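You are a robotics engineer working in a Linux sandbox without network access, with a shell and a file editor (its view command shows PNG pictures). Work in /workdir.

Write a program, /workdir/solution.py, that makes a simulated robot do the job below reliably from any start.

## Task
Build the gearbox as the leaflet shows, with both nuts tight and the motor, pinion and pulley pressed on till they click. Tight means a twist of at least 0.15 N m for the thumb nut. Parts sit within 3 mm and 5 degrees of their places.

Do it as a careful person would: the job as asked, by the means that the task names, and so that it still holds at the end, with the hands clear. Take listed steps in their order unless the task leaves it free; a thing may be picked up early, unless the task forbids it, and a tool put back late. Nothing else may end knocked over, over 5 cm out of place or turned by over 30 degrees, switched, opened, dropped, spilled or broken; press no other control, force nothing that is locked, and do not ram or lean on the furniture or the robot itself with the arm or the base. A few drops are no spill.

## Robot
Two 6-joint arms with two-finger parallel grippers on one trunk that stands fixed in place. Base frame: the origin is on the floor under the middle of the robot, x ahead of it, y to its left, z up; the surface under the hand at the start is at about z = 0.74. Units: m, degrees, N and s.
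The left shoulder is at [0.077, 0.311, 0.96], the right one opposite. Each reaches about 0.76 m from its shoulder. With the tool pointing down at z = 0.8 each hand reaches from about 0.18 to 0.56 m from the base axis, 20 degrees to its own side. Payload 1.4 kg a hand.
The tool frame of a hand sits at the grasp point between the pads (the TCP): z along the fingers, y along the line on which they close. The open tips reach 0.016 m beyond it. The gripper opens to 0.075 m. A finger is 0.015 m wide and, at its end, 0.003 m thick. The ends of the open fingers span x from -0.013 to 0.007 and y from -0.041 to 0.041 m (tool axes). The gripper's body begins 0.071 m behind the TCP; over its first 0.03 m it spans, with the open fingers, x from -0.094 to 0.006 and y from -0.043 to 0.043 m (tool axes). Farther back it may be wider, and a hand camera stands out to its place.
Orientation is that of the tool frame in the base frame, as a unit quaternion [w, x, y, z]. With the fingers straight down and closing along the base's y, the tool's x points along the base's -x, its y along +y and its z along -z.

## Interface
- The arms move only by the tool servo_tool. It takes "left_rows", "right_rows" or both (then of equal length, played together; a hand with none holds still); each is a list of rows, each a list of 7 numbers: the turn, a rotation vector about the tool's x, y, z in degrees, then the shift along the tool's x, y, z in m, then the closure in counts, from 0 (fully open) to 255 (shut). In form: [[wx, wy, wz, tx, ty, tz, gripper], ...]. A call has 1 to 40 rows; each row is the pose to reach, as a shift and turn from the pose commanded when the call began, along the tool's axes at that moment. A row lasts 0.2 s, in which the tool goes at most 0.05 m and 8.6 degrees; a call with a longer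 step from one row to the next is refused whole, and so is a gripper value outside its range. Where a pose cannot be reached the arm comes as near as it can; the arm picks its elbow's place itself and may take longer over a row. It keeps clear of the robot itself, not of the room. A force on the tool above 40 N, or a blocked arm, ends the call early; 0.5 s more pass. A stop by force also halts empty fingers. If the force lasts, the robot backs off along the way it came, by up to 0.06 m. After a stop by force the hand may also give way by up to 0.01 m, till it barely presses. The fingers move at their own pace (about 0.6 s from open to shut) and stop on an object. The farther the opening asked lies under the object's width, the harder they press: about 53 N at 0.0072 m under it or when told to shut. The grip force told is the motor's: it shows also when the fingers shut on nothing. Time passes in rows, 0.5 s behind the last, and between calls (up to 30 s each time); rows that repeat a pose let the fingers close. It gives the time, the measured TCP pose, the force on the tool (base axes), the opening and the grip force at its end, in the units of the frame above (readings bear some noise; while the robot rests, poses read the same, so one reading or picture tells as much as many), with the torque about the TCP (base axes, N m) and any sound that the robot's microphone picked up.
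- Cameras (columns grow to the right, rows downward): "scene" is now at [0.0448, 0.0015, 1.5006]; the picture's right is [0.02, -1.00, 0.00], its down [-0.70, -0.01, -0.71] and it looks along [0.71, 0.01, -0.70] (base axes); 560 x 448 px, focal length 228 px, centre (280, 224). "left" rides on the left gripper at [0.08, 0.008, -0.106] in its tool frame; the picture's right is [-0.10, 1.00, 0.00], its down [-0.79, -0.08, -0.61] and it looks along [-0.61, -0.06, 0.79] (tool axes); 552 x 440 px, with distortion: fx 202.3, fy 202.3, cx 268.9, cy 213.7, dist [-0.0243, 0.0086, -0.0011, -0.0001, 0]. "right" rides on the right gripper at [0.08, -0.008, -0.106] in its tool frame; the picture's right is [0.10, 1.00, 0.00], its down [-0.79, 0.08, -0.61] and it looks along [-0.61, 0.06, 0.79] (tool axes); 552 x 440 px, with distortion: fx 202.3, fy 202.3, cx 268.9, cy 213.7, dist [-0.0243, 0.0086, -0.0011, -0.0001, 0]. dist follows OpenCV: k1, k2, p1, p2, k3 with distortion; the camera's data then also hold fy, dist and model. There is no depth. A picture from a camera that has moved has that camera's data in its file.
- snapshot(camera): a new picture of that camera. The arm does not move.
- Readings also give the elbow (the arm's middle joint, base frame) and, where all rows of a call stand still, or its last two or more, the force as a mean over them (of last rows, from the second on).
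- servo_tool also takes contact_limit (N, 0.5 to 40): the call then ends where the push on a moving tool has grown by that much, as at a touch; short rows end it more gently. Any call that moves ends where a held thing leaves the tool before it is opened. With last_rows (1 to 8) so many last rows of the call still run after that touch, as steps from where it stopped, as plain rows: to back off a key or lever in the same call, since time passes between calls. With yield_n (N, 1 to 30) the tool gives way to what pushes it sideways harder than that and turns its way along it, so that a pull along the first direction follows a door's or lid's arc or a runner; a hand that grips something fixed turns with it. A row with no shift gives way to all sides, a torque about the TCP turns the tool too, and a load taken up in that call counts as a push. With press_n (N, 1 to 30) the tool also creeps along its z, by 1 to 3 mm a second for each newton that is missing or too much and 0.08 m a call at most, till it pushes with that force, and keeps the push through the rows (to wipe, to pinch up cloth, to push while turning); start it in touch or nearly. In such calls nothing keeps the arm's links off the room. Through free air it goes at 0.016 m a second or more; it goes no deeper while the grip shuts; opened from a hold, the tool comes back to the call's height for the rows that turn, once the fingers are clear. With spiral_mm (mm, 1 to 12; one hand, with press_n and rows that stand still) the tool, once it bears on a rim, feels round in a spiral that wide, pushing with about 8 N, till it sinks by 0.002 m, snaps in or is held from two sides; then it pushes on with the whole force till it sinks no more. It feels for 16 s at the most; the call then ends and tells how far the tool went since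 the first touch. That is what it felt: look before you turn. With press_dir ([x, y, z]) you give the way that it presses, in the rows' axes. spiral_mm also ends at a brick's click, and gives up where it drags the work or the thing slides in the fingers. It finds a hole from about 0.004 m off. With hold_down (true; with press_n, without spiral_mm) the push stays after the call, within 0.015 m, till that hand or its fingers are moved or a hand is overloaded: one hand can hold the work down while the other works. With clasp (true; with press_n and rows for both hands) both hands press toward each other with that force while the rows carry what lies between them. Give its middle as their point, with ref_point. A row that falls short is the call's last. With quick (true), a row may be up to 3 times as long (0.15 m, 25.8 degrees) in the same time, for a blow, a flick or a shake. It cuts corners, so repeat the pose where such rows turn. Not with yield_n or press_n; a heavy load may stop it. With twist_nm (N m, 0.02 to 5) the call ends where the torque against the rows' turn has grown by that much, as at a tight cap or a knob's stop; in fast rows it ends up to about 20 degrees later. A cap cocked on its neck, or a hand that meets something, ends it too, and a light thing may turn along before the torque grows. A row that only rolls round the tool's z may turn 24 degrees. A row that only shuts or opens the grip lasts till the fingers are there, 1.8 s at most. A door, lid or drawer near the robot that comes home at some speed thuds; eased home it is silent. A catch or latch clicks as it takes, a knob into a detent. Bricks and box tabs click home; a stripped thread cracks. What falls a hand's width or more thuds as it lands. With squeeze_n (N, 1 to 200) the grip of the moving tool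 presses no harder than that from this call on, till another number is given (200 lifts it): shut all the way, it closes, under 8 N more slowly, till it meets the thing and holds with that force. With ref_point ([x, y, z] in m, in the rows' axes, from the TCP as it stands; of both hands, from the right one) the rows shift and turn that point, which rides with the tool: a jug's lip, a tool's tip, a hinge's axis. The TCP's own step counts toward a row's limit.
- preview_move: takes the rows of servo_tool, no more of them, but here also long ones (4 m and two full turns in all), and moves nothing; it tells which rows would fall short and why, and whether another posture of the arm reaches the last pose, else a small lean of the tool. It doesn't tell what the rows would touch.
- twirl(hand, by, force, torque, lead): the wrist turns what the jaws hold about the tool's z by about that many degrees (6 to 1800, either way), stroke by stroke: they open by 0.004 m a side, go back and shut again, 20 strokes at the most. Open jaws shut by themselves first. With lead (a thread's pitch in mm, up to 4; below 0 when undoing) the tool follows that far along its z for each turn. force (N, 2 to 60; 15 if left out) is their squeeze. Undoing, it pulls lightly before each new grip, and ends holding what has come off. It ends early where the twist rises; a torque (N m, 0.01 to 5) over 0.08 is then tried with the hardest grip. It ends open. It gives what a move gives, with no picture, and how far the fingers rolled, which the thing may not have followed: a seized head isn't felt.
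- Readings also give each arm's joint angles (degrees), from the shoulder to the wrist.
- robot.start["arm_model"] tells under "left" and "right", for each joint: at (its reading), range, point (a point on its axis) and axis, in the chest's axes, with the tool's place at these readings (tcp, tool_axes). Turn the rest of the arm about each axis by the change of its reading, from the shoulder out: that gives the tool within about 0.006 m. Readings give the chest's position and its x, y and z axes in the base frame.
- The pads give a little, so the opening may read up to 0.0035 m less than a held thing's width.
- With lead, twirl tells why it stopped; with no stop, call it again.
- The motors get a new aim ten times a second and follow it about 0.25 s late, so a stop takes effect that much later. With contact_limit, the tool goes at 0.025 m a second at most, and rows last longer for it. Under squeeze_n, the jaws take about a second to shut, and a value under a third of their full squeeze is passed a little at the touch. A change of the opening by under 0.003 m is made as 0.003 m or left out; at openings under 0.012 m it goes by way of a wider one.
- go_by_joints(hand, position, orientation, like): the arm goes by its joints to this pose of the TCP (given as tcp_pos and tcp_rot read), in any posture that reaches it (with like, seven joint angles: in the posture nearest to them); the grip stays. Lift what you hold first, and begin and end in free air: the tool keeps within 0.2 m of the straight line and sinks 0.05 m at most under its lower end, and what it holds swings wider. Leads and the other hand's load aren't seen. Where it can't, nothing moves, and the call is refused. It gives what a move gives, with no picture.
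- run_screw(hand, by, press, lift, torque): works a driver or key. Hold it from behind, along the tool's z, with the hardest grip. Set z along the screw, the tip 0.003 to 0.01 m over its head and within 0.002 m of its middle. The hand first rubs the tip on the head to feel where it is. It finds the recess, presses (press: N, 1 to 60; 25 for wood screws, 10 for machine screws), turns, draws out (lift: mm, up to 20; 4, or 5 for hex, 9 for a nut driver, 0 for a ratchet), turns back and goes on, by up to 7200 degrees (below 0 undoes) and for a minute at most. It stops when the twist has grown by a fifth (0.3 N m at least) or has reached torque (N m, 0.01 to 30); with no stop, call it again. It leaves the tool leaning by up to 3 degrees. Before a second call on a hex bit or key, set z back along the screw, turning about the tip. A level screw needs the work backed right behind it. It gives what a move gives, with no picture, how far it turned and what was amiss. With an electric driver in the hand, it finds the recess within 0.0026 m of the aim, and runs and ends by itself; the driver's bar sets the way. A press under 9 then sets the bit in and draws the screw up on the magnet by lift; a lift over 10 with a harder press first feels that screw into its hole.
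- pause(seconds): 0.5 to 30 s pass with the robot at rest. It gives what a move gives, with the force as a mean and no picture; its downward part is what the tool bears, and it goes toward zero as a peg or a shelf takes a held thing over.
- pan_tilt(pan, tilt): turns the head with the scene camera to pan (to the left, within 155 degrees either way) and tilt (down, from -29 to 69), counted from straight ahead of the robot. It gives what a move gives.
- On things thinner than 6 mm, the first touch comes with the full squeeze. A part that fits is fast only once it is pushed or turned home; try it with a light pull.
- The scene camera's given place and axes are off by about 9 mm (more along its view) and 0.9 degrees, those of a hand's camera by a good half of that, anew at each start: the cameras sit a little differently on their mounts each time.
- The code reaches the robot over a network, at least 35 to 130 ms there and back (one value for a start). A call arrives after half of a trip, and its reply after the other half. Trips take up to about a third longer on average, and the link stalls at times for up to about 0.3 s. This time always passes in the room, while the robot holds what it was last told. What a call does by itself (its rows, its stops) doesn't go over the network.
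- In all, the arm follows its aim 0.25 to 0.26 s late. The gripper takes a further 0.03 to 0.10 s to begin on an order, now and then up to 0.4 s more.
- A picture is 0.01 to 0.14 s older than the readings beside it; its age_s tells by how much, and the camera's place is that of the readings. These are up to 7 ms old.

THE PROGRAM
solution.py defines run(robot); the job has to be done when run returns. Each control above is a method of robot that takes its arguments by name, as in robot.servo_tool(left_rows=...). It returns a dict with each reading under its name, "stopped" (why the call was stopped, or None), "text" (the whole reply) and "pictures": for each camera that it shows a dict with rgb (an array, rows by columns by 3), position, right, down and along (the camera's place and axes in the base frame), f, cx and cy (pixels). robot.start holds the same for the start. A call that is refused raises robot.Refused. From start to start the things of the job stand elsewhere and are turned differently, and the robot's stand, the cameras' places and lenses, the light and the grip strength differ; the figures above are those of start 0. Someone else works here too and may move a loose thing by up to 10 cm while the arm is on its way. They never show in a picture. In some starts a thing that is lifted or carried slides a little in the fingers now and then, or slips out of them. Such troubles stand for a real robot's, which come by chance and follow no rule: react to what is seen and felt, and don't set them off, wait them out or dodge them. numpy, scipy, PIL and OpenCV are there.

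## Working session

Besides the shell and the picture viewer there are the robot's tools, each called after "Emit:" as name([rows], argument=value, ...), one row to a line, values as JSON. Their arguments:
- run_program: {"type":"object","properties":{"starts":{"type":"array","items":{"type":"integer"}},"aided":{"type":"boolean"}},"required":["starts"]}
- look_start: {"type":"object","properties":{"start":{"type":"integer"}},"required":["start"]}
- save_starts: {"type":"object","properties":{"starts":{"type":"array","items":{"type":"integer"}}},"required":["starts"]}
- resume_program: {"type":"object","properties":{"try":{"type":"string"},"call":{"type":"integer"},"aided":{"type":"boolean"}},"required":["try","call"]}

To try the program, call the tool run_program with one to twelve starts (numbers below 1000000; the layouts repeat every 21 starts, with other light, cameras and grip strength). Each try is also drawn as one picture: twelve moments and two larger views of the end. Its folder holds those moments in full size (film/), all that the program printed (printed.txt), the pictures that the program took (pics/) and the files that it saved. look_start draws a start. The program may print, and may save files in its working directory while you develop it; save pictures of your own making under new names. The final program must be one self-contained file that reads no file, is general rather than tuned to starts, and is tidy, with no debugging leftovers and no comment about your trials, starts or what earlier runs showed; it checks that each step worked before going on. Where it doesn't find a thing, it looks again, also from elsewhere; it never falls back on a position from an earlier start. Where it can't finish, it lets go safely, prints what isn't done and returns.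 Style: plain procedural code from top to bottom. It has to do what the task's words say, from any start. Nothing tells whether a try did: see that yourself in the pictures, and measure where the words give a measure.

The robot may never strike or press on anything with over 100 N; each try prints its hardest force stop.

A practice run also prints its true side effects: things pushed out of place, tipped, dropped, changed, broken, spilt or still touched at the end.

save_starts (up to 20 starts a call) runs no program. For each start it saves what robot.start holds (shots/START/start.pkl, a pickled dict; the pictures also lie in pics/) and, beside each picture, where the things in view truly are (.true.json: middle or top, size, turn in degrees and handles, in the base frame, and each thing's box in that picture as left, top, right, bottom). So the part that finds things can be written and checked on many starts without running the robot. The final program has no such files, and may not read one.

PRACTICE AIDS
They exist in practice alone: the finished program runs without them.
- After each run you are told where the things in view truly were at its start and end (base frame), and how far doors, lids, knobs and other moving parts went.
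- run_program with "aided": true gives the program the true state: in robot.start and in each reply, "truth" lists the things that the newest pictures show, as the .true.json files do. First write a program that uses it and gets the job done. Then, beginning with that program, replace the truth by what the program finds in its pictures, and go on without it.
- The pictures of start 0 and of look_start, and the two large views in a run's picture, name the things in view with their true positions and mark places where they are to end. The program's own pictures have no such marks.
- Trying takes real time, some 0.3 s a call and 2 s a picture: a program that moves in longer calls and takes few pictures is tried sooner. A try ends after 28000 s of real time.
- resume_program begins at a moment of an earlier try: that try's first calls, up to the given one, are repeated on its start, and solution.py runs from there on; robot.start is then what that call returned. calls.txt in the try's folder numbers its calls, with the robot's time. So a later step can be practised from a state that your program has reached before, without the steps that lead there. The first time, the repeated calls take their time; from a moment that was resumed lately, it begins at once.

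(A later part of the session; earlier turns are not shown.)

```bash
cd /workdir; cat src/a_shapes.py src/b_state.py
```

```text
"""Builds the gearbox of the leaflet.

Lengths are in millimetres. The bench frame sits on the middle of the green board, x away
from the robot, y to its left, z up. One Kalman filter holds the poses of the board, the
plate, the parts and the cameras, and the errors of the joints; every picture corrects it by
fitting the edges of the known shapes.
"""
from contextlib import suppress
from itertools import product

import cv2
import numpy as np
from scipy.spatial import ConvexHull
from scipy.spatial.distance import cdist
from scipy.spatial.transform import Rotation

HANDS = ("left", "right")
SIDE = {"left": 1, "right": -1}
OTHER = {"left": "right", "right": "left"}
ARM_FRAMES = [*HANDS, *((hand, side) for hand in HANDS for side in (-1, 1))]
UP = np.array([0.0, 0.0, 1.0])


# ---------------------------------------------------------------- poses and shapes

def turn(vector):
    return cv2.Rodrigues(np.asarray(vector, float))[0]


def turn_vector(rotation):
    return Rotation.from_matrix(rotation[:3, :3]).as_rotvec()


def pose(place=(0, 0, 0), rotation=np.eye(3)):
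    matrix = np.eye(4)
    matrix[:3, :3], matrix[:3, 3] = rotation, place
    return matrix


def yawed(degrees):
    return pose(rotation=turn(UP * np.radians(degrees)))


def yawed_about(point, degrees):
    return pose(point) @ yawed(degrees) @ pose(-point)


def heading_of(place):
    return np.degrees(np.arctan2(-place[0, 1], place[1, 1]))


def tipping_of(place):
    return np.degrees(np.arccos(np.clip(place[2, 2], -1, 1)))


def inverse(matrix):
    return pose(-matrix[:3, 3] @ matrix[:3, :3], matrix[:3, :3].T)


def difference(place, other):
    return np.r_[place[:3, 3] - other[:3, 3], turn_vector(place @ inverse(other))]


def carried(matrix, points):
    return np.asarray(points, float) @ matrix[:3, :3].T + matrix[:3, 3]


def cross_matrix(vector):
    x, y, z = vector
    return np.array([[0, -z, y], [z, 0, -x], [-y, x, 0]])


def unit(vectors):
    return vectors / (np.linalg.norm(vectors, axis=-1, keepdims=True) + 1e-12)


def solid(corners, stuff, edges="tbs", rough=1.0):
    """A convex solid; edges names those that pictures show well: top, bottom, sides."""
    corners = np.array(corners, float)
    hull = ConvexHull(corners)
    planes, face = np.unique(hull.equations.round(5), axis=0, return_inverse=True)
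    low, high = corners.min(0), corners.max(0)
    lines, ribs = [], []
    for i, (triangle, neighbours) in enumerate(zip(hull.simplices, hull.neighbors)):
        for k, j in enumerate(neighbours):
            a, b = triangle[k - 1], triangle[k - 2]
            heights = corners[[a, b], 2]
            kind = "t" if heights.min() == high[2] else "b" if heights.max() == low[2] else "s"
            if face[i] < face[j]:
                ribs.append(corners[[a, b]])
                if kind in edges:
                    lines.append((a, b, face[i], face[j], "tbs".index(kind)))
    middle = (low + high) / 2
    radius = np.linalg.norm(corners - middle, axis=1).max()
    step = max(1.5, radius / 12)
    ribs = np.vstack([np.linspace(a, b, int(np.linalg.norm(b - a) / step) + 2) for a, b in ribs])
    ribs = ribs[np.unique((ribs / step).round(), axis=0, return_index=True)[1]]
    return dict(corners=corners, ribs=ribs, planes=planes, lines=np.array(lines, int).reshape(-1, 5),
                stuff=stuff, rough=rough, middle=middle, half=(high - low) / 2, radius=radius)


def prism(outline, low, high, *looks):
    return solid([(x, y, z) for x, y in outline for z in (low, high)], *looks)


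def box(x, y, half_x, half_y, *rest):
    return prism([(x + i * half_x, y + j * half_y) for i in (-1, 1) for j in (-1, 1)], *rest)


def circle(radius, count=24):
    angles = (np.arange(count) + 0.5) * 2 * np.pi / count
    return radius * np.c_[np.cos(angles), np.sin(angles)]


def rod(y, radius, *rest):
    return prism(circle(radius * 1.006) + (0, y), *rest)


def double_gear(radius, stuff):
    return [rod(0, radius, 9, 14, stuff, "tbs", 1.6), rod(0, 6.6, 0, 9, stuff, "bs", 1.6)]


# The lowest corner and the middle of a pad, in tool axes.
TIP = np.array([6.7, 0, 16])
PAD = np.array([1.2, 0, 11])


def finger(side):
    """Tip and root of a finger in tool axes, with the pad at y = 0."""
    tip = [(6.7, 0, 16), (6.7, 2.85, 16), (-4.3, 0, 16), (-4.3, 2.6, 16)]
    waist = [(6.9, 0, -6), (6.9, 6.6, -6), (-24.5, 0, -6), (-24.5, 6.6, -6)]
    root = [(7, 0, -66), (7, 22, -47), (7, 22, -66), (-51, 0, -35), (-51, 9, -35),
            (-94, 0, -51), (-94, 10, -51), (-94, 0, -66), (-94, 10, -66)]
    return [solid(np.multiply(tip + waist, (1, side, 1)), "finger", "ts"),
            solid(np.multiply(waist + root, (1, side, 1)), "hand", "")]


def palm(side):
    camera = pose((80, 8 * side, -106), turn((0, -0.66, 0)))
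    return [box(-44, 0, 50, 52, -101, -62, "hand", ""),
            prism(circle(34, 12) + (-43, 0), -215, -101, "hand", ""),
            solid(carried(camera, box(0, 0, 15, 15, -28, 0, "")["corners"]), "lens", ""),
            box(35, 4 * side, 45, 10, -128, -106, "lens", "")]


def board():
    solids = [box(0, 0, 145, 300, -25, 0, "board", "t"),
              prism(circle(4.1) + (-35, 165), 0, 8, "wood", ""),
              box(-132, 231, 7.5, 57, 0, 0.2, "label", "")]
    for i in (-1, 1):
        solids.append(box(100, 2.5 + i * 60, 14.75, 3, 0, 10, "wood"))
        for j in (-1, 1):
            solids.append(box(-5 + i * 39.5, 2.5 + j * 104.5, 3.4, 10.9, 0, 6, "wood"))
            solids.append(box(-5 + i * 28.6, 2.5 + j * 111.9, 7.5, 3.4, 0, 6, "wood"))
    return solids


PILLAR, POCKET, AXLE_1, AXLE_2, AXLE_3, AXLE_4 = 92.5, 62.5, 38.5, 12.5, -15.5, -45.5


def plate():
    return [box(0, 0, 34.7, 107.1, 0, 8, "metal", "t"),
            box(0, POCKET, 10.4, 12.9, 8, 21, "black"),
            box(27.3, POCKET, 3.1, 7.9, 8, 16, "terminal"),
            rod(PILLAR, 3, 8, 64, "steel", "s"), rod(-PILLAR, 3, 8, 64, "steel", "s"),
            rod(AXLE_1, 2, 8, 42, "steel", "s"), rod(AXLE_2, 2, 8, 34, "steel", "s"),
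            rod(AXLE_3, 2, 11, 26, "steel", "s"), rod(AXLE_4, 2, 12, 33, "steel", "s"),
            rod(AXLE_3, 5.9, 8, 11, "brass"), rod(AXLE_4, 5.9, 8, 12, "brass")]


def part_shapes():
    """Each part stands upright on its own origin."""
    can = np.clip(circle(10, 32), (-10, -7.5), (10, 7.5))
    sleeve = [rod(0, 7, 0, 40, "black")]
    nut = [rod(0, 11.8, 4, 14, "black"), rod(0, 7.5, 0, 4, "black", "bs")]
    holes = [rod(y, radius, 4.9, 5.05, "hole", "t")
             for y, radius in ((PILLAR, 3.6), (-PILLAR, 3.6), (AXLE_4, 6))]
    return {
        "motor": [prism(can, 0, 23.5, "mirror", "bs"), prism(can, 23.5, 24, "chrome", "t"),
                  rod(0, 1, 24, 34, "steel", "s")],
        "pinion": [rod(0, 6.6, 0, 10, "orange", "tbs", 1.6)],
        "long spacer": [rod(0, 6, 0, 19, "brass")],
        "short spacer": [rod(0, 6, 0, 11, "grey")],
        "red gear": [rod(0, 24.5, 0, 5, "red", "tbs", 1.6), rod(0, 5.4, 5, 41, "red", "ts"),
                     rod(0, 3, 41, 50, "red", "ts")],
        "blue gear": double_gear(22.5, "blue"),
        "yellow gear": double_gear(20.3, "yellow"),
        "white gear": double_gear(18.3, "white"),
        "first sleeve": sleeve,
        "second sleeve": sleeve,
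        "bridge": [box(0, 0, 11, 104.4, 0, 5, "metal", "t"), *holes],
        "first nut": nut,
        "second nut": nut,
        "pulley": [rod(0, 17.8, 9, 12, "teal", "t"), rod(0, 15, 3, 9, "teal", ""),
                   rod(0, 17.8, 0, 3, "teal", "b")],
    }


SHAPES = part_shapes()

# width: between the pads; low: the fingertips' height on the part; y, seat: its place on the
# plate; entry: the height at which it meets its pin. The order is the leaflet's.
PARTS = {
    "motor": dict(width=15, low=16, y=POCKET, seat=8, entry=21),
    "pinion": dict(width=12.5, low=2.5, y=POCKET, seat=35, entry=42),
    "long spacer": dict(width=12, low=9, y=AXLE_1, seat=8, entry=44),
    "short spacer": dict(width=12, low=3, y=AXLE_2, seat=8, entry=36),
    "red gear": dict(width=11, low=25, y=AXLE_4, seat=12, entry=35),
    "blue gear": dict(width=45, low=6.5, y=AXLE_3, seat=11, entry=28),
    "yellow gear": dict(width=41, low=6.5, y=AXLE_2, seat=19, entry=36),
    "white gear": dict(width=37, low=6.5, y=AXLE_1, seat=27, entry=44),
    "first sleeve": dict(width=14, low=24, y=PILLAR, seat=8, entry=64),
    "second sleeve": dict(width=14, low=24, y=-PILLAR, seat=8, entry=64),
    "bridge": dict(width=22, low=-4, y=0, seat=48, entry=64),
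    "first nut": dict(width=24, low=5, y=PILLAR, seat=53, entry=64),
    "second nut": dict(width=24, low=5, y=-PILLAR, seat=53, entry=64),
    "pulley": dict(width=36, low=2, y=AXLE_4, seat=54, entry=62),
}
PRESSED = ("motor", "pinion", "pulley")
NUTS = ("first nut", "second nut")
PITCH = 1.0

# The degrees by which each part may lie tipped over, and the parts whose two ends are alike.
RESTS = dict.fromkeys(PARTS, (0, 90))
RESTS.update({"red gear": (0, 115.5), "blue gear": (0, 30, 90, 180), "yellow gear": (0, 33, 90, 180),
              "white gear": (0, 38, 90, 180), "bridge": (0,),
              "first nut": (0, 90, 180), "second nut": (0, 90, 180)})
EITHER_WAY = ("pinion", "long spacer", "short spacer", "first sleeve", "second sleeve", "pulley")


def corners_of(name):
    return np.vstack([shape["corners"] for shape in SHAPES[name]])


def height_of(name):
    return corners_of(name)[:, 2].max()


def middle_of(name, place):
    return carried(place, (0, 0, height_of(name) / 2))


def steady_angle(name):
    """The tipping from which a part is sure to fall back on its foot."""
    corners, shapes = corners_of(name), SHAPES[name]
    centre = np.average([s["middle"][2] for s in shapes], weights=[s["half"].prod() for s in shapes])
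    return 0.6 * np.degrees(np.arctan2(corners[corners[:, 2] == 0, 1].max(), centre))


def resting(name, rotation):
    """A part's pose when it is turned so, with its middle over the origin and touching the ground."""
    x, y, _ = middle_of(name, pose(rotation=rotation))
    return pose((-x, -y, -(corners_of(name) @ rotation[2]).min()), rotation)


# ---------------------------------------------------------------- arms

JOINTS = [0, 1, 3, 4, 5, 6]
ELBOW, STRETCHED = 2, np.radians(16)
arms = {}


def set_up_arm(hand, start):
    model = start["arm_model"][hand]
    u, _, vt = np.linalg.svd(np.array(model["tool_axes"]).T)
    chest = np.array(start["chest position"])
    arms[hand] = dict(axes=unit(np.array(model["axis"], float)[JOINTS]),
                      points=(np.array(model["point"])[JOINTS] + chest) * 1000,
                      zero=np.radians(model["at"])[JOINTS],
                      limits=np.radians(model["range"])[JOINTS],
                      tool=pose((model["tcp"] + chest) * 1000, u @ vt))
    arms[hand]["limits"][ELBOW, 0] = STRETCHED + 0.02


def chain(hand, angles):
    """The tool's pose, and each joint's axis and point, in the base frame."""
    arm, link, axes, points = arms[hand], np.eye(4), [], []
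    for axis, point, angle in zip(arm["axes"], arm["points"], angles - arm["zero"]):
        axes.append(link[:3, :3] @ axis)
        points.append(link[:3, :3] @ point + link[:3, 3])
        rotation = turn(axis * angle)
        link = link @ pose(point - rotation @ point, rotation)
    return link @ arm["tool"], axes, points


def forward(hand, angles):
    """The tool's pose in the base frame, and each joint's twist (shift at the origin, turn)."""
    tool, axes, points = chain(hand, angles)
    return tool, np.vstack([np.cross(points, axes).T, np.transpose(axes)])


def backward(hand, goal, angles):
    """Joint angles near the given ones for a tool pose in the base frame, and the miss."""
    for _ in range(25):
        tool, twists = forward(hand, angles)
        twists[:3] -= cross_matrix(tool[:3, 3]) @ twists[3:]
        twists[3:] *= 300
        miss = difference(goal, tool) * np.repeat([1, 300], 3)
        if np.abs(miss).max() < 0.005:
            break
        normal, pull = twists.T @ twists + np.eye(6), twists.T @ miss
        if angles[ELBOW] + np.linalg.solve(normal, pull)[ELBOW] < STRETCHED:
            normal[ELBOW], pull[ELBOW] = np.eye(6)[ELBOW], STRETCHED - angles[ELBOW]
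        step = np.linalg.solve(normal, pull)
        angles = angles + step / max(1, np.abs(step).max() / 0.4)
    return angles, np.linalg.norm(miss)


# ---------------------------------------------------------------- the filter

frames = {}
belief = dict(covariance=np.zeros((0, 0)))

# What hangs on an arm's posture: errors of its six joints, and a shift of its tool.
SAG = np.r_[np.radians([0.15] * 6), [0.5] * 3]


def spread(shift, degrees):
    return np.r_[np.broadcast_to(shift, 3), np.radians(np.broadcast_to(degrees, 3))]


def new_slot(sigmas):
    old = belief["covariance"]
    belief["covariance"] = np.diag(np.r_[np.zeros(len(old)), np.square(sigmas)])
    belief["covariance"][:len(old), :len(old)] = old
    return slice(len(old), len(old) + len(sigmas))


def set_frame(name, parent, local, sigmas, solids=None):
    """Adds a frame, or starts its estimate afresh."""
    frame = frames.setdefault(name, dict(solids=[]))
    if "slot" not in frame:
        frame["slot"] = new_slot(sigmas)
    frame.update(parent=parent, local=local, solids=frame["solids"] if solids is None else solids)
    belief["covariance"][frame["slot"]] = 0
    belief["covariance"][:, frame["slot"]] = 0
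    doubt(name, sigmas)


def doubt(name, sigmas):
    slot = frames[name]["slot"]
    belief["covariance"][slot, slot] += np.diag(np.square(sigmas))


def set_up_hand(hand, start):
    set_up_arm(hand, start)
    slot = new_slot(np.r_[np.radians([2] * 6), SAG])
    frames[hand] = dict(parent="base", slot=slot, errors=np.zeros(15), solids=palm(SIDE[hand]))
    for side in (-1, 1):
        frames[hand, side] = dict(parent=hand, solids=finger(side))
    read_arm(hand, start)
    mount = inverse(read_pose(hand, start)) @ camera_pose(start["pictures"][hand])
    set_up_camera(hand, hand, mount, 1)


def set_up_camera(camera, parent, mount, looseness):
    """A camera's place is least certain along its view."""
    set_frame(camera + " camera", parent, mount, looseness * spread(3.3, 0.4))
    slot, depth = frames[camera + " camera"]["slot"], np.r_[7 * looseness * mount[:3, 2], 0, 0, 0]
    belief["covariance"][slot, slot] += np.outer(depth, depth)


def read_pose(hand, reply):
    rotation = Rotation.from_quat(np.roll(reply[hand + "_tcp_rot"], -1)).as_matrix()
    return pose(np.array(reply[hand + "_tcp_pos"]) * 1000, rotation)


def camera_pose(picture):
    u, _, vt = np.linalg.svd(np.array([picture[k] for k in ("right", "down", "along")]).T)
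    return pose(np.array(picture["position"]) * 1000, u @ vt)


def read_arm(hand, reply):
    """Takes in a reading. The errors that hang on the posture fade as it changes."""
    arm, frame = arms[hand], frames[hand]
    rough = np.radians(reply[hand + "_joint angles"])[JOINTS]
    angles = backward(hand, read_pose(hand, reply), rough)[0]
    kept = np.exp(-np.linalg.norm(angles - arm.get("angles", angles)) / 0.6)
    slot = slice(frame["slot"].start + 6, frame["slot"].stop)
    covariance = belief["covariance"]
    covariance[slot] *= kept
    covariance[:, slot] *= kept
    covariance[slot, slot] += np.diag(SAG ** 2) * (1 - kept ** 2)
    frame["errors"] = frame["errors"] * np.repeat([1, kept], [6, 9])
    arm.update(angles=angles, gap=reply[hand + "_finger_gap"] * 1000)
    for side in (-1, 1):
        frames[hand, side]["local"] = pose((0, side * arm["gap"] / 2, 0))


def joint_errors(hand):
    return frames[hand]["errors"][:6] + frames[hand]["errors"][6:12]


def tool_shift(hand):
    return frames[hand]["errors"][12:]


def located(name):
    """A frame's pose on the bench, and how it twists with the filter's state."""
    if name is None:
        return np.eye(4), np.zeros((6, len(belief["covariance"])))
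    frame = frames[name]
    parent, twists = located(frame["parent"])
    if name in HANDS:
        local, own = forward(name, arms[name]["angles"] + joint_errors(name))
        local = pose(tool_shift(name)) @ local
        twists[:, frame["slot"]] = own_twists(parent, parent) @ np.c_[own, own, np.eye(6, 3)]
    else:
        local = frame["local"]
        if "slot" in frame:
            twists[:, frame["slot"]] = own_twists(parent, parent @ local)
    return parent @ local, twists


def own_twists(parent, child):
    twists = np.kron(np.eye(2), parent[:3, :3])
    twists[:3, 3:] = cross_matrix(child[:3, 3]) @ parent[:3, :3]
    return twists


def where(name, seen_from=None):
    return inverse(located(seen_from)[0]) @ located(name)[0]


def nudge(change):
    for name, frame in frames.items():
        if name in HANDS:
            frame["errors"] = frame["errors"] + change[frame["slot"]]
        elif "slot" in frame:
            step, local = change[frame["slot"]], frame["local"]
            frame["local"] = pose(local[:3, 3] + step[:3], turn(step[3:]) @ local[:3, :3])


def relative(name, other):
    """A frame's pose in another, and how that pose changes with the filter's state."""
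    (child, child_twists), (parent, parent_twists) = located(name), located(other)
    slopes = np.linalg.solve(own_twists(parent, child), child_twists - parent_twists)
    return inverse(parent) @ child, slopes


def attach(name, parent):
    local, slopes = relative(name, parent)
    change = np.eye(len(belief["covariance"]))
    change[frames[name]["slot"]] = slopes
    belief["covariance"] = change @ belief["covariance"] @ change.T
    frames[name].update(parent=parent, local=local)


def constrain(name, other, goal, sigmas):
    """Tells the filter that a frame lies at that pose in another, where the sigmas are finite."""
    local, slopes = relative(name, other)
    miss = difference(goal, local)
    told = np.isfinite(sigmas)
    slopes, covariance = slopes[told], belief["covariance"]
    expected = slopes @ covariance @ slopes.T + np.diag(np.square(sigmas[told]))
    gain = np.linalg.solve(expected, slopes @ covariance).T
    belief["covariance"] = covariance - gain @ expected @ gain.T
    nudge(gain @ miss[told])


def remembered():
    return {name: dict(frame) for name, frame in frames.items()}, belief["covariance"].copy()


def recall(memory):
    frames.clear()
    frames.update({name: dict(frame) for name, frame in memory[0].items()})
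    belief["covariance"] = memory[1].copy()


def load_of(hand):
    return [name for name in PARTS if frames[name]["parent"] == hand]


def lose(name):
    frames[name].update(parent=None, solids=[])


def known(name):
    return bool(frames[name]["solids"])


def seat_of(name):
    return where("plate") @ pose((0, PARTS[name]["y"], PARTS[name]["seat"]))


def offset_of(name):
    """How far a part's foot is from its seat."""
    return where(name)[:3, 3] - seat_of(name)[:3, 3]


def tipped_over(name):
    return tipping_of(where(name)) > 20


def standing(name):
    """A part's place, with its turn only if that matters."""
    place = where(name)
    turned = name in ("bridge", "motor") and not tipped_over(name)
    return pose(place[:3, 3]) @ yawed(heading_of(place) if turned else 0)
```

```bash
cd /workdir; cat src/c_vision.py src/d_motion.py
```

```text
# ---------------------------------------------------------------- pictures

# log(red / green), log(blue / green) and log(brightness / the board's) of each stuff: on
# upright faces, which mirror the green board, on top faces, and the spread of both.
COLOURS = {
    "room": ((0.08, -0.17, 0.2), (0.08, -0.17, 0.2), (0.08, 0.13, 0.5)),
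    "finger": ((0.02, -0.17, -1.05), (0.02, -0.17, -1.05), (0.08, 0.12, 0.35)),
    "board": ((0.3, -0.41, -0.6), (-0.34, -0.44, 0.0), (0.11, 0.13, 0.25)),
    "label": ((0.02, -0.16, 0.25), (0.02, -0.16, 0.25), (0.08, 0.13, 0.6)),
    "wood": ((0.15, -0.45, -0.3), (0.15, -0.35, 0.3), (0.09, 0.15, 0.4)),
    "metal": ((-0.1, -0.2, -0.1), (0.02, -0.04, 0.33), (0.07, 0.08, 0.22)),
    "steel": ((-0.05, -0.17, -0.1), (0.0, -0.05, 0.3), (0.1, 0.14, 0.5)),
    "mirror": ((-0.28, -0.45, -0.4), (0.0, -0.03, 0.5), (0.17, 0.18, 0.3)),
    "chrome": ((-0.1, -0.2, -0.1), (0.02, -0.04, 0.1), (0.08, 0.09, 0.6)),
    "hole": ((-0.1, -0.2, -0.4), (-0.1, -0.2, -0.4), (0.25, 0.25, 0.6)),
    "terminal": ((-0.4, -0.25, -0.7), (-0.4, -0.25, -0.7), (0.3, 0.15, 0.6)),
    "black": ((-0.15, -0.25, -1.35), (0.02, -0.04, -0.5), (0.12, 0.12, 0.33)),
    "grey": ((-0.12, -0.16, -0.45), (-0.03, -0.05, 0.2), (0.07, 0.08, 0.22)),
    "white": ((-0.04, -0.16, 0.0), (0.0, -0.02, 0.6), (0.05, 0.08, 0.25)),
    "brass": ((-0.03, -1.15, -0.6), (0.18, -0.9, -0.15), (0.13, 0.33, 0.28)),
    "yellow": ((0.2, -1.2, -0.4), (0.11, -1.2, 0.3), (0.08, 0.24, 0.3)),
    "orange": ((0.62, -0.8, -0.8), (0.5, -0.66, 0.1), (0.16, 0.16, 0.3)),
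    "red": ((1.15, -0.23, -0.7), (1.02, -0.1, -0.28), (0.27, 0.11, 0.3)),
    "blue": ((-0.43, 0.43, -0.55), (-0.43, 0.47, -0.05), (0.14, 0.13, 0.3)),
    "teal": ((-0.72, -0.41, -0.84), (-0.8, -0.37, -0.25), (0.17, 0.09, 0.35)),
}


def tints(light):
    """The measures of COLOURS, from linear light."""
    levels = 255 * np.maximum(light, 0) ** 0.45 + 12
    red, green, blue = np.moveaxis(np.log(levels), -1, 0)
    return np.stack([red - green, blue - green, np.log(levels.mean(-1))], -1)


def likeness(tint, stuff, top):
    mean, sigma = COLOURS[stuff][top], COLOURS[stuff][2]
    return 1 / (1 + (np.square((tint - mean) / sigma).sum(-1) / 8) ** 2)


def make_view(camera, picture):
    light = cv2.GaussianBlur((picture["rgb"] / 255).astype(np.float32) ** 2.2, (0, 0), 0.6)
    tint = tints(light)
    green = (tint[..., 0] < -0.13) & (tint[..., 1] < -0.2) & (tint[..., 0] - tint[..., 1] > -0.15)
    tint[..., 2] -= np.median(tint[green, 2]) if green.any() else 0
    return dict(frame=camera + " camera", light=light, tint=tint, green=green,
                focal=np.array([picture["f"], picture.get("fy", picture["f"])]),
                centre=np.array([picture["cx"], picture["cy"]]),
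                lens=np.array(picture.get("dist", np.zeros(5)), float))


def distorted(view, flat):
    k1, k2, p1, p2, k3 = view["lens"]
    x, y = flat[..., 0], flat[..., 1]
    r2 = np.minimum(x * x + y * y, 4)
    k = 1 + r2 * (k1 + r2 * (k2 + r2 * k3))
    return np.stack([x * k + 2 * p1 * x * y + p2 * (r2 + 2 * x * x),
                     y * k + 2 * p2 * x * y + p1 * (r2 + 2 * y * y)], -1)


def project(view, eye, points):
    seen = (points - eye[:3, 3]) @ eye[:3, :3]
    flat = seen[..., :2] / np.maximum(seen[..., 2:], 1)
    return distorted(view, flat) * view["focal"] + view["centre"]


def rays(view, eye, pixels):
    flat = goal = (pixels - view["centre"]) / view["focal"]
    for _ in range(4):
        flat = flat + goal - distorted(view, flat)
    return unit(np.c_[flat, np.ones(len(flat))] @ eye[:3, :3].T)


def in_picture(view, pixels, margin=6):
    size = np.array(view["green"].shape[::-1])
    return ((pixels > margin) & (pixels < size - 1 - margin)).all(-1)


def scenery(left_out=()):
    """All solids, each with its frame's name and pose."""
    return [(name, place, shape) for name, frame in frames.items()
            if frame["solids"] and name not in left_out
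            for place in [where(name)] for shape in frame["solids"]]


def obstacles(*left_out):
    """The solids on the bench, the board first, without the hands and what they hold."""
    held = [name for name, frame in frames.items() if frame["parent"] in HANDS]
    return scenery((*HANDS, *held, *left_out))


def cast(origin, directions, solids, swell=0.0):
    """Distance, solid number and face normal of each ray's first hit."""
    depth, hit = np.full(len(directions), np.inf), np.full(len(directions), -1)
    normal = np.zeros_like(directions)
    for number, (_, place, shape) in enumerate(solids):
        offset = carried(place, shape["middle"]) - origin
        outside = offset @ offset - (shape["radius"] + 4) ** 2
        near = np.flatnonzero(directions @ offset > (np.sqrt(outside) if outside > 0 else -np.inf))
        if not len(near) or (shape["stuff"] == "lens" and outside < 0):
            continue
        normals = shape["planes"][:, :3] @ place[:3, :3].T
        margin = 2.5 if shape["stuff"] == "hand" else swell
        height = normals @ (origin - place[:3, 3]) + shape["planes"][:, 3] - margin
        slope = directions[near] @ normals.T + 1e-12
        entries = np.where(slope < 0, -height / slope, -np.inf)
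        entry = entries.max(1)
        leave = np.where(slope > 0, -height / slope, np.inf).min(1)
        first = (0 < entry) & (entry < np.minimum(leave, depth[near]))
        depth[near[first]], hit[near[first]] = entry[first], number
        normal[near[first]] = normals[entries[first].argmax(1)]
    return depth, hit, normal


def subset(table, kept):
    return {key: column[kept] for key, column in table.items()}


def outline_points(shape, eye, focal):
    """Points, directions and stretch numbers along the edges that a solid shows to the eye."""
    planes, lines = shape["planes"], shape["lines"]
    front = planes[:, :3] @ eye + planes[:, 3] > 0
    sharp = (planes[lines[:, 2], :3] * planes[lines[:, 3], :3]).sum(1) < 0.6
    one, two = front[lines[:, 2]], front[lines[:, 3]]
    lines = lines[(one != two) | (one & sharp & (shape["stuff"] != "finger"))]
    starts = shape["corners"][lines[:, 0]]
    spans = shape["corners"][lines[:, 1]] - starts
    step = min(np.linalg.norm(eye - shape["middle"]), 300) / focal * (2 + shape["radius"] / 100)
    ends = np.cumsum(np.r_[0, np.linalg.norm(spans, axis=1)])
    marks = np.arange(step / 2, ends[-1], step)
    line = np.searchsorted(ends, marks) - 1
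    share = (marks - ends[line]) / (ends[line + 1] - ends[line])
    x, y, _ = ((starts + spans / 2 - shape["middle"]) / shape["half"]).T
    stretch = 4 * lines[:, 4] + 2 * (x + 0.9 * y > 0) + (y > 0.9 * x)
    return starts[line] + share[:, None] * spans[line], unit(spans)[line], stretch[line]


def expected_edges(view, solids):
    """The edge points that should show in the picture, with what lies on either side."""
    eye, pieces = where(view["frame"]), []
    for number, (_, place, shape) in enumerate(solids):
        local, along, stretch = outline_points(shape, carried(inverse(place), eye[:3, 3]),
                                               view["focal"][0])
        pieces.append((local, carried(place, local), along @ place[:3, :3].T,
                       np.full(len(local), number), 12 * number + stretch))
    edges = dict(zip(("local", "point", "along", "solid", "stretch"),
                     map(np.concatenate, zip(*pieces))))
    edges["pixel"] = project(view, eye, edges["point"])
    sight = edges["point"] - eye[:3, 3]
    edges = subset(edges, in_picture(view, edges["pixel"]) & (sight @ eye[:3, 2] > 20))
    sight = edges["point"] - eye[:3, 3]
    depth = cast(eye[:3, 3], unit(sight), solids, -0.2)[0]
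    edges = subset(edges, depth > np.linalg.norm(sight, axis=1) - 0.4)
    along = unit(project(view, eye, edges["point"] + 0.1 * edges["along"]) - edges["pixel"])
    edges["across"] = along[:, ::-1] * (1, -1)
    beside = [edges["pixel"] + s * edges["across"] for s in (-0.7, 0.7, -2.2, 2.2)]
    _, hit, normal = cast(eye[:3, 3], rays(view, eye, np.vstack(beside)), solids)
    stuff = np.array([shape["stuff"] for _, _, shape in solids] + ["room"])[hit].reshape(4, -1)
    normal = normal.reshape(4, -1, 3)
    edges["stuff"], edges["top"] = stuff[:2].T, normal[:2, :, 2].T > 0.7
    edges["clean"] = (stuff[:2] == stuff[2:]).all(0)
    edges["frame"] = np.array([list(frames).index(name) for name, _, _ in solids])[edges["solid"]]
    rough = np.array([shape["rough"] for _, _, shape in solids])[edges["solid"]]
    edges["rough"] = np.hypot(rough, 60 / np.linalg.norm(edges["point"] - eye[:3, 3], axis=1))
    dark = np.isin(stuff[:2], ("black", "finger")).all(0)
    marked = (stuff[0] != stuff[1]) | ((normal[0] * normal[1]).sum(1) < 0.6)
    return subset(edges, marked & ~dark & ~np.isin(stuff, ("hand", "lens")).any(0))


def sampled(image, pixels):
    pixels = pixels.astype(np.float32)
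    return cv2.remap(image, pixels[..., 0], pixels[..., 1], cv2.INTER_CUBIC,
                     borderMode=cv2.BORDER_REPLICATE)


def find_edges(view, edges, reach):
    """For each expected point, the offsets of the three likeliest edges across it."""
    widest = int(reach.max() + 3)
    offsets = np.arange(-widest, widest + 0.1, 0.5)
    across = edges["across"]
    line = edges["pixel"][:, None] + offsets[:, None] * across[:, None]
    aside = 0.8 * across[:, None, ::-1] * (1, -1)
    profile = (sampled(view["light"], line + aside) + sampled(view["light"], line - aside)) / 2
    slope = np.linalg.norm(profile[:, 2:] - profile[:, :-2], axis=2)
    before, peak, after = slope[:, 2:-4], slope[:, 3:-3], slope[:, 4:-2]
    offsets = offsets[4:-4]
    score = peak * 115 / (np.abs(profile[:, 4:-4]).mean(2) + 0.01) ** 0.55
    score *= (peak > before) & (peak >= after) & (np.abs(offsets) <= reach[:, None])
    colours = np.array([[COLOURS[stuff] for stuff in pair] for pair in edges["stuff"]])
    means = np.where(edges["top"][..., None], colours[:, :, 1], colours[:, :, 0])
    sigma = np.linalg.norm(np.hypot(colours[:, :, 2], np.ptp(colours[:, :, :2], axis=2) / 2), axis=1)
    contrast = (means[:, 1] - means[:, 0]) / sigma
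    strength = np.square(contrast).sum(1, keepdims=True)
    tint = tints(profile)
    shown = ((tint[:, 8:] - tint[:, :-8]) * (contrast / sigma)[:, None]).sum(2) / (strength + 1e-6)
    score *= np.where(strength > 4, np.clip((shown - 0.08) / 0.3, 0, 1), 1)
    best = np.argsort(-score, axis=1)[:, :3]
    found = offsets + 0.25 * (before - after) / np.minimum(before - 2 * peak + after, -1e-9)
    found, score = np.take_along_axis(found, best, 1), np.take_along_axis(score, best, 1)
    return np.where((score > 0.3 * score[:, :1]) & (score > 4), found, 1e3)


def edge_slopes(view, edges):
    """Where the edge points now fall, across their edges, and how that hangs on the state."""
    eye, eye_twists = located(view["frame"])
    moved = np.zeros(len(edges["frame"]))
    slopes = np.zeros((len(moved), len(belief["covariance"])))
    for number in np.unique(edges["frame"]):
        own = edges["frame"] == number
        place, twists = located(list(frames)[number])
        points, across = carried(place, edges["local"][own]), edges["across"][own]
        moved[own] = ((project(view, eye, points) - edges["pixel"][own]) * across).sum(1)
        seen = (points - eye[:3, 3]) @ eye[:3, :3]
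        pull = across * view["focal"] / seen[:, 2:]
        pull = np.c_[pull, -(pull * seen[:, :2]).sum(1) / seen[:, 2]] @ eye[:3, :3].T
        slopes[own] = np.c_[pull, np.cross(points, pull)] @ (twists - eye_twists)
    return moved, slopes


def fit(view, first_step=None, earlier=False):
    """Corrects the filter by a picture, and notes its edge points with their misses in pixels."""
    prior = posterior = belief["covariance"]
    change = np.zeros(len(prior)) if first_step is None else first_step
    nudge(change)
    for widest in (8, 5, 3, 1.7, 1, 0.5):
        edges = expected_edges(view, scenery(ARM_FRAMES) + view["hands"] if earlier else scenery())
        if not len(edges["frame"]):
            miss = np.zeros(0)
            break
        slopes = edge_slopes(view, edges)[1]
        sigma = np.sqrt(((slopes @ prior) * slopes).sum(1) + 0.25)
        if sigma.max() < 0.7 * widest:
            continue
        sigma = np.minimum(sigma, widest)
        found = find_edges(view, edges, 2.5 * sigma + 1.7)
        scale = sigma * edges["rough"]
        trust = np.where(edges["clean"], 1, 0.25) * weights_of(edges) / scale ** 2
        trust[(sigma > 2.5) & ~np.isin(edges["stuff"], ("board", "finger")).any(1)] *= 0.2
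        for slack in (2, 1.5, 1, 1, 1):
            moved, slopes = edge_slopes(view, edges)
            misses = moved[:, None] - found
            miss = misses[np.arange(len(misses)), np.abs(misses).argmin(1)]
            weight = trust / (1 + (miss / (scale * slack)) ** 2) ** 2
            information = slopes.T @ (slopes * weight[:, None])
            posterior = np.linalg.solve(np.eye(len(prior)) + prior @ information, prior)
            step = posterior @ (information @ change - slopes.T @ (weight * miss)) - change
            nudge(step)
            change = change + step
    belief["covariance"] = (posterior + posterior.T) / 2
    view.update(eye=where(view["frame"]), edges=dict(edges, miss=miss / edges["rough"]))


def weights_of(edges):
    """Points along one stretch of an edge share their errors, and so count for less."""
    _, stretch, count = np.unique(edges["stretch"], return_inverse=True, return_counts=True)
    return 1 / (1 + count[stretch] / 10)


def edges_of(view, *names):
    numbers = [list(frames).index(name) for name in names]
    return subset(view["edges"], np.isin(view["edges"]["frame"], numbers))


def agreement(views, *names):
    """The share of some frames' edge points that the pictures bear out, and their number."""
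    tables = [edges_of(view, *names) for view in views]
    borne = sum(weights_of(edges) @ (np.abs(edges["miss"]) < 0.7) for edges in tables)
    total = sum(weights_of(edges).sum() for edges in tables)
    return borne / max(total, 1e-6), sum(len(edges["miss"]) for edges in tables)


def likeliest_step(views, name, sigmas):
    """Of many changes of a part's pose, the one under which most of its edges show."""
    draws = np.random.default_rng(0).normal(size=(4000, 6)) * np.linspace(0, 1.3, 4000)[:, None]
    slot, shown, weights = frames[name]["slot"], [], []
    for view in views:
        edges = edges_of(view, name)
        if len(edges["miss"]):
            moved, slopes = edge_slopes(view, edges)
            moved = moved + (draws * sigmas) @ slopes[:, slot].T
            found = find_edges(view, edges, np.minimum(2.5 * moved.std(0) + 3, 40))
            misses = np.abs(moved[..., None] - found).min(2)
            shown.append(1 / (1 + (misses / 1.5 / edges["rough"]) ** 2))
            weights.append(weights_of(edges))
    support = np.average(np.hstack(shown), 1, np.hstack(weights))
    step = np.zeros(len(belief["covariance"]))
    step[slot] = sigmas * draws[np.argmax(support - 0.01 * np.square(draws) @ (sigmas > 0))]
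    return step


def best_shift(image, template):
    """By how many pixels a template fits best off the middle of an image."""
    fits = cv2.matchTemplate(image.astype(np.float32), template.astype(np.float32), cv2.TM_CCOEFF_NORMED)
    return np.array(cv2.minMaxLoc(fits)[3]) - np.array(fits.shape[::-1]) // 2


def board_mark(view):
    """A point of the board, and the pixel at which the green of the picture puts it."""
    eye, green, solids = where(view["frame"]), view["green"][::4, ::4], scenery()
    pixels = np.argwhere(np.ones_like(green))[:, ::-1] * 4.0
    sight = rays(view, eye, pixels)
    depth, hit, _ = cast(eye[:3, 3], sight, solids)
    expected = np.flatnonzero(hit == 0) if (hit == 0).any() else np.zeros(1, int)
    spot = expected[np.argmin(np.square(pixels[expected] - pixels[expected].mean(0)).sum(1))]
    shift = 4 * best_shift(green, (hit == 0).reshape(green.shape)[10:-10, 10:-10])
    return "board", eye[:3, 3] + min(depth[spot], 500) * sight[spot], pixels[spot] + shift


def finger_mark(view, name):
    """A fingertip, and the pixel at which the dark wedge in the picture puts it."""
    eye, place = where(view["frame"]), where(name)
    pixel = project(view, eye, carried(place, TIP))
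    window = np.argwhere(np.ones((41, 41)))[:, ::-1] + pixel.round() - 20
    hit = cast(eye[:3, 3], rays(view, eye, window), [(name, place, shape) for shape in finger(name[1])])[1]
    dark = -np.minimum(view["tint"][..., 2], -0.3)
    around = cv2.getRectSubPix(dark.astype(np.float32), (101, 101), tuple(pixel.round()))
    return name, TIP, pixel + best_shift(around, (hit >= 0).reshape(41, 41))


def coarse_step(view, fingers):
    """The change of state that lays the board and the fingers roughly over their pictures."""
    names, points, pixels = zip(board_mark(view), *(finger_mark(view, name) for name in fingers))
    marks = dict(frame=np.repeat([list(frames).index(name) for name in names], 2),
                 local=np.repeat(points, 2, 0), pixel=np.repeat(pixels, 2, 0),
                 across=np.tile(np.eye(2), (len(names), 1)))
    moved, slopes = edge_slopes(view, marks)
    gain = belief["covariance"] @ slopes.T
    return -gain @ np.linalg.solve(slopes @ gain + np.eye(len(moved)), moved)


# ---------------------------------------------------------------- moving

class Failure(Exception):
    """A step that did not work out."""


job = {}
DRAG = np.radians([0.3, 0.8, 0.7, 0.5, 0.35, 0.25])
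FASTEST = np.radians([7, 7, 8, 12, 12, 12])
STIFFNESS = np.array([80, 80, 80, 10, 10, 10])


def call(name, **arguments):
    try:
        reply = getattr(job["robot"], name)(**arguments)
    except job["robot"].Refused as refusal:
        raise Failure(f"{name} was refused ({refusal})") from refusal
    for hand in HANDS:
        read_arm(hand, reply)
    job["reply"] = reply
    for held in load_of("left") + load_of("right"):
        PARTS[held]["fast"] |= held in PRESSED and "snap" in str(reply.get("heard"))
    return reply


def slipped():
    return "left the tool" in str(job["reply"]["stopped"])


def take_picture(camera):
    return job["robot"].snapshot(camera=camera)["pictures"][camera]


def tool_at(place, heading, tilt, lean=0):
    """A tool pose: fingers down, tilted towards the heading and leant round it."""
    rotation = Rotation.from_euler("ZXY", (heading, lean, 180 - tilt), degrees=True)
    return pose(place, rotation.as_matrix())


def lifted(place, height):
    return pose(UP * height) @ place


def drawn_back(tool, distance):
    """Like lifted, but in the plane of the pads."""
    return pose(distance * unit(UP - tool[2, 1] * tool[:3, 1])) @ tool


def angles_for(hand, goal, near=None):
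    """The joint readings at which the tool truly stands at a bench pose, and the miss."""
    near = arms[hand]["angles"] if near is None else near
    errors = joint_errors(hand)
    angles, miss = backward(hand, pose(-tool_shift(hand)) @ where(None, "base") @ goal, near + errors)
    return angles - errors, miss


def jump(hand, goal):
    """Goes by the joints to a pose in the base frame; the aim is known exactly after it."""
    arm = arms[hand]
    angles = backward(hand, goal, arm["angles"])[0]
    call("go_by_joints", hand=hand, position=(goal[:3, 3] / 1000).tolist(),
         orientation=np.roll(Rotation.from_matrix(goal[:3, :3]).as_quat(), 1).tolist(),
         like=np.degrees(np.insert(angles, 2, 0)).tolist())
    arm.update(aim=angles, adrift=False)


def between(start, end, share):
    rotation = turn(share * turn_vector(end @ inverse(start))) @ start[:3, :3]
    return pose(start[:3, 3] + share * (end[:3, 3] - start[:3, 3]), rotation)


def row_count(start, end, step, degrees):
    return max(np.linalg.norm(end[:3, 3] - start[:3, 3]) / step,
               np.degrees(np.linalg.norm(turn_vector(end @ inverse(start)))) / degrees)


def play(hand, aims, **options):
    """Sends joint aims as rows. Returns whether they all ran."""
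    arm, stride = arms[hand], 3 if options.get("quick") else 1
    poses = [forward(hand, arm["aim"])[0]]
    for aim in aims:
        start, end = poses[-1], forward(hand, aim)[0]
        count = int(row_count(start, end, 48, 8.3) / stride) + 1
        poses += [between(start, end, (i + 1) / count) for i in range(count)]
    closure = float(np.clip(255 * (1 - arm["opening"] / 75), 0, 255))
    for first in range(0, len(poses) - 1, 40):
        steps = [inverse(poses[first]) @ place for place in poses[first + 1:first + 41]]
        rows = [[*np.degrees(turn_vector(s)).tolist(), *(s[:3, 3] / 1000).tolist(), closure]
                for s in steps]
        reply = call("servo_tool", **{hand + "_rows": rows}, **options)
        ran = not reply["stopped"] and "out of reach" not in reply["text"]
        arm.update(aim=aims[-1] if ran else arm["angles"], adrift=arm["adrift"] or not ran)
        for name in load_of(hand):
            if arm["gap"] < 0.6 * arm["held gap"] or slipped():
                lose(name)
                raise Failure(f"the {name} has slipped out")
        if not ran:
            return False
    return True


def led(hand, path, gain=6):
    """Aims that lead a joint path by the friction's dead band, in each joint's direction."""
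    arm, aims = arms[hand], []
    lead = arm["aim"] - arm["angles"]
    for before, angles in zip([arm["angles"]] + path, path):
        lead = np.clip(lead + gain * (angles - before), *arm["drag"])
        aims.append(angles + lead)
    return aims


def learn_drag(hand, before, planned):
    """Joints that have just moved show where their dead band ends."""
    arm = arms[hand]
    lead, moved = arm["aim"] - arm["angles"], arm["angles"] - before
    for side, sign in enumerate((-1, 1)):
        edge = arm["drag"][side]
        slid = (sign * moved > np.radians(0.15)) & (np.abs(planned - edge) < 0.1 * DRAG)
        edge += 0.4 * np.clip(lead - edge, -DRAG, DRAG) * (slid | (sign * (lead - edge) > 0))
    middle, half = arm["drag"].mean(0), np.diff(arm["drag"], axis=0)[0] / 2
    half = np.clip(half, 0.6 * DRAG, 1.8 * DRAG)
    arm["drag"] = np.array([middle - half, middle + half])


def strain(hand, angles, point, newtons):
    """The lead that makes the soft joints press down at a bench point.

    A hard push is slanted along the fingers, which spares the weak wrist."""
    base = where(None, "base")
    tool, twists = forward(hand, angles + joint_errors(hand))
    for slant in np.linspace(0, 0.36, 7):
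        force = newtons / 1000 * (slant * unit(tool[:3, 2] * (1, 1, 0)) - base[:3, 2])
        lead = np.r_[force, np.cross(carried(base, point), force)] @ twists / STIFFNESS
        if np.abs(lead[3:]).max() < np.radians(8.5):
            break
    return lead


def within_limits(hand, angles):
    low, high = arms[hand]["limits"].T
    return np.clip(angles, low + 0.04, high - 0.04)


def joint_path(hand, waypoints, step):
    """Joint readings along straight stretches through bench poses, easing in and out."""
    path, start = [arms[hand]["angles"]] * 4, where(hand)
    for goal in waypoints:
        count = int(row_count(start, goal, step, step / 4.5)) + 1
        for number in range(count):
            angles = angles_for(hand, between(start, goal, (number + 1) / count), path[-1])[0]
            pieces = int(np.abs((angles - path[-1]) / FASTEST).max()) + 1
            path += list(np.linspace(path[-1], angles, pieces + 1)[1:])
        start = goal
    path = within_limits(hand, path + path[-1:] * 4)
    return [np.average(path[i:i + 5], 0, (1, 2, 3, 2, 1)) for i in range(len(path) - 4)]


def move(hand, *waypoints, step=30):
    """Moves through free air."""
    arm = arms[hand]
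    path = joint_path(hand, waypoints, step)
    aims = led(hand, path)
    before = ([arm["angles"]] + path)[max(0, len(path) - 4)]
    if not play(hand, aims):
        raise Failure(f"the {hand} arm was stopped ({job['reply']['stopped']})")
    if not arm["adrift"]:
        learn_drag(hand, before, aims[-1] - path[-1])


def set_opening(hand, opening, **options):
    arms[hand]["opening"] = opening
    play(hand, [arms[hand]["aim"]] * 2, **options)
```

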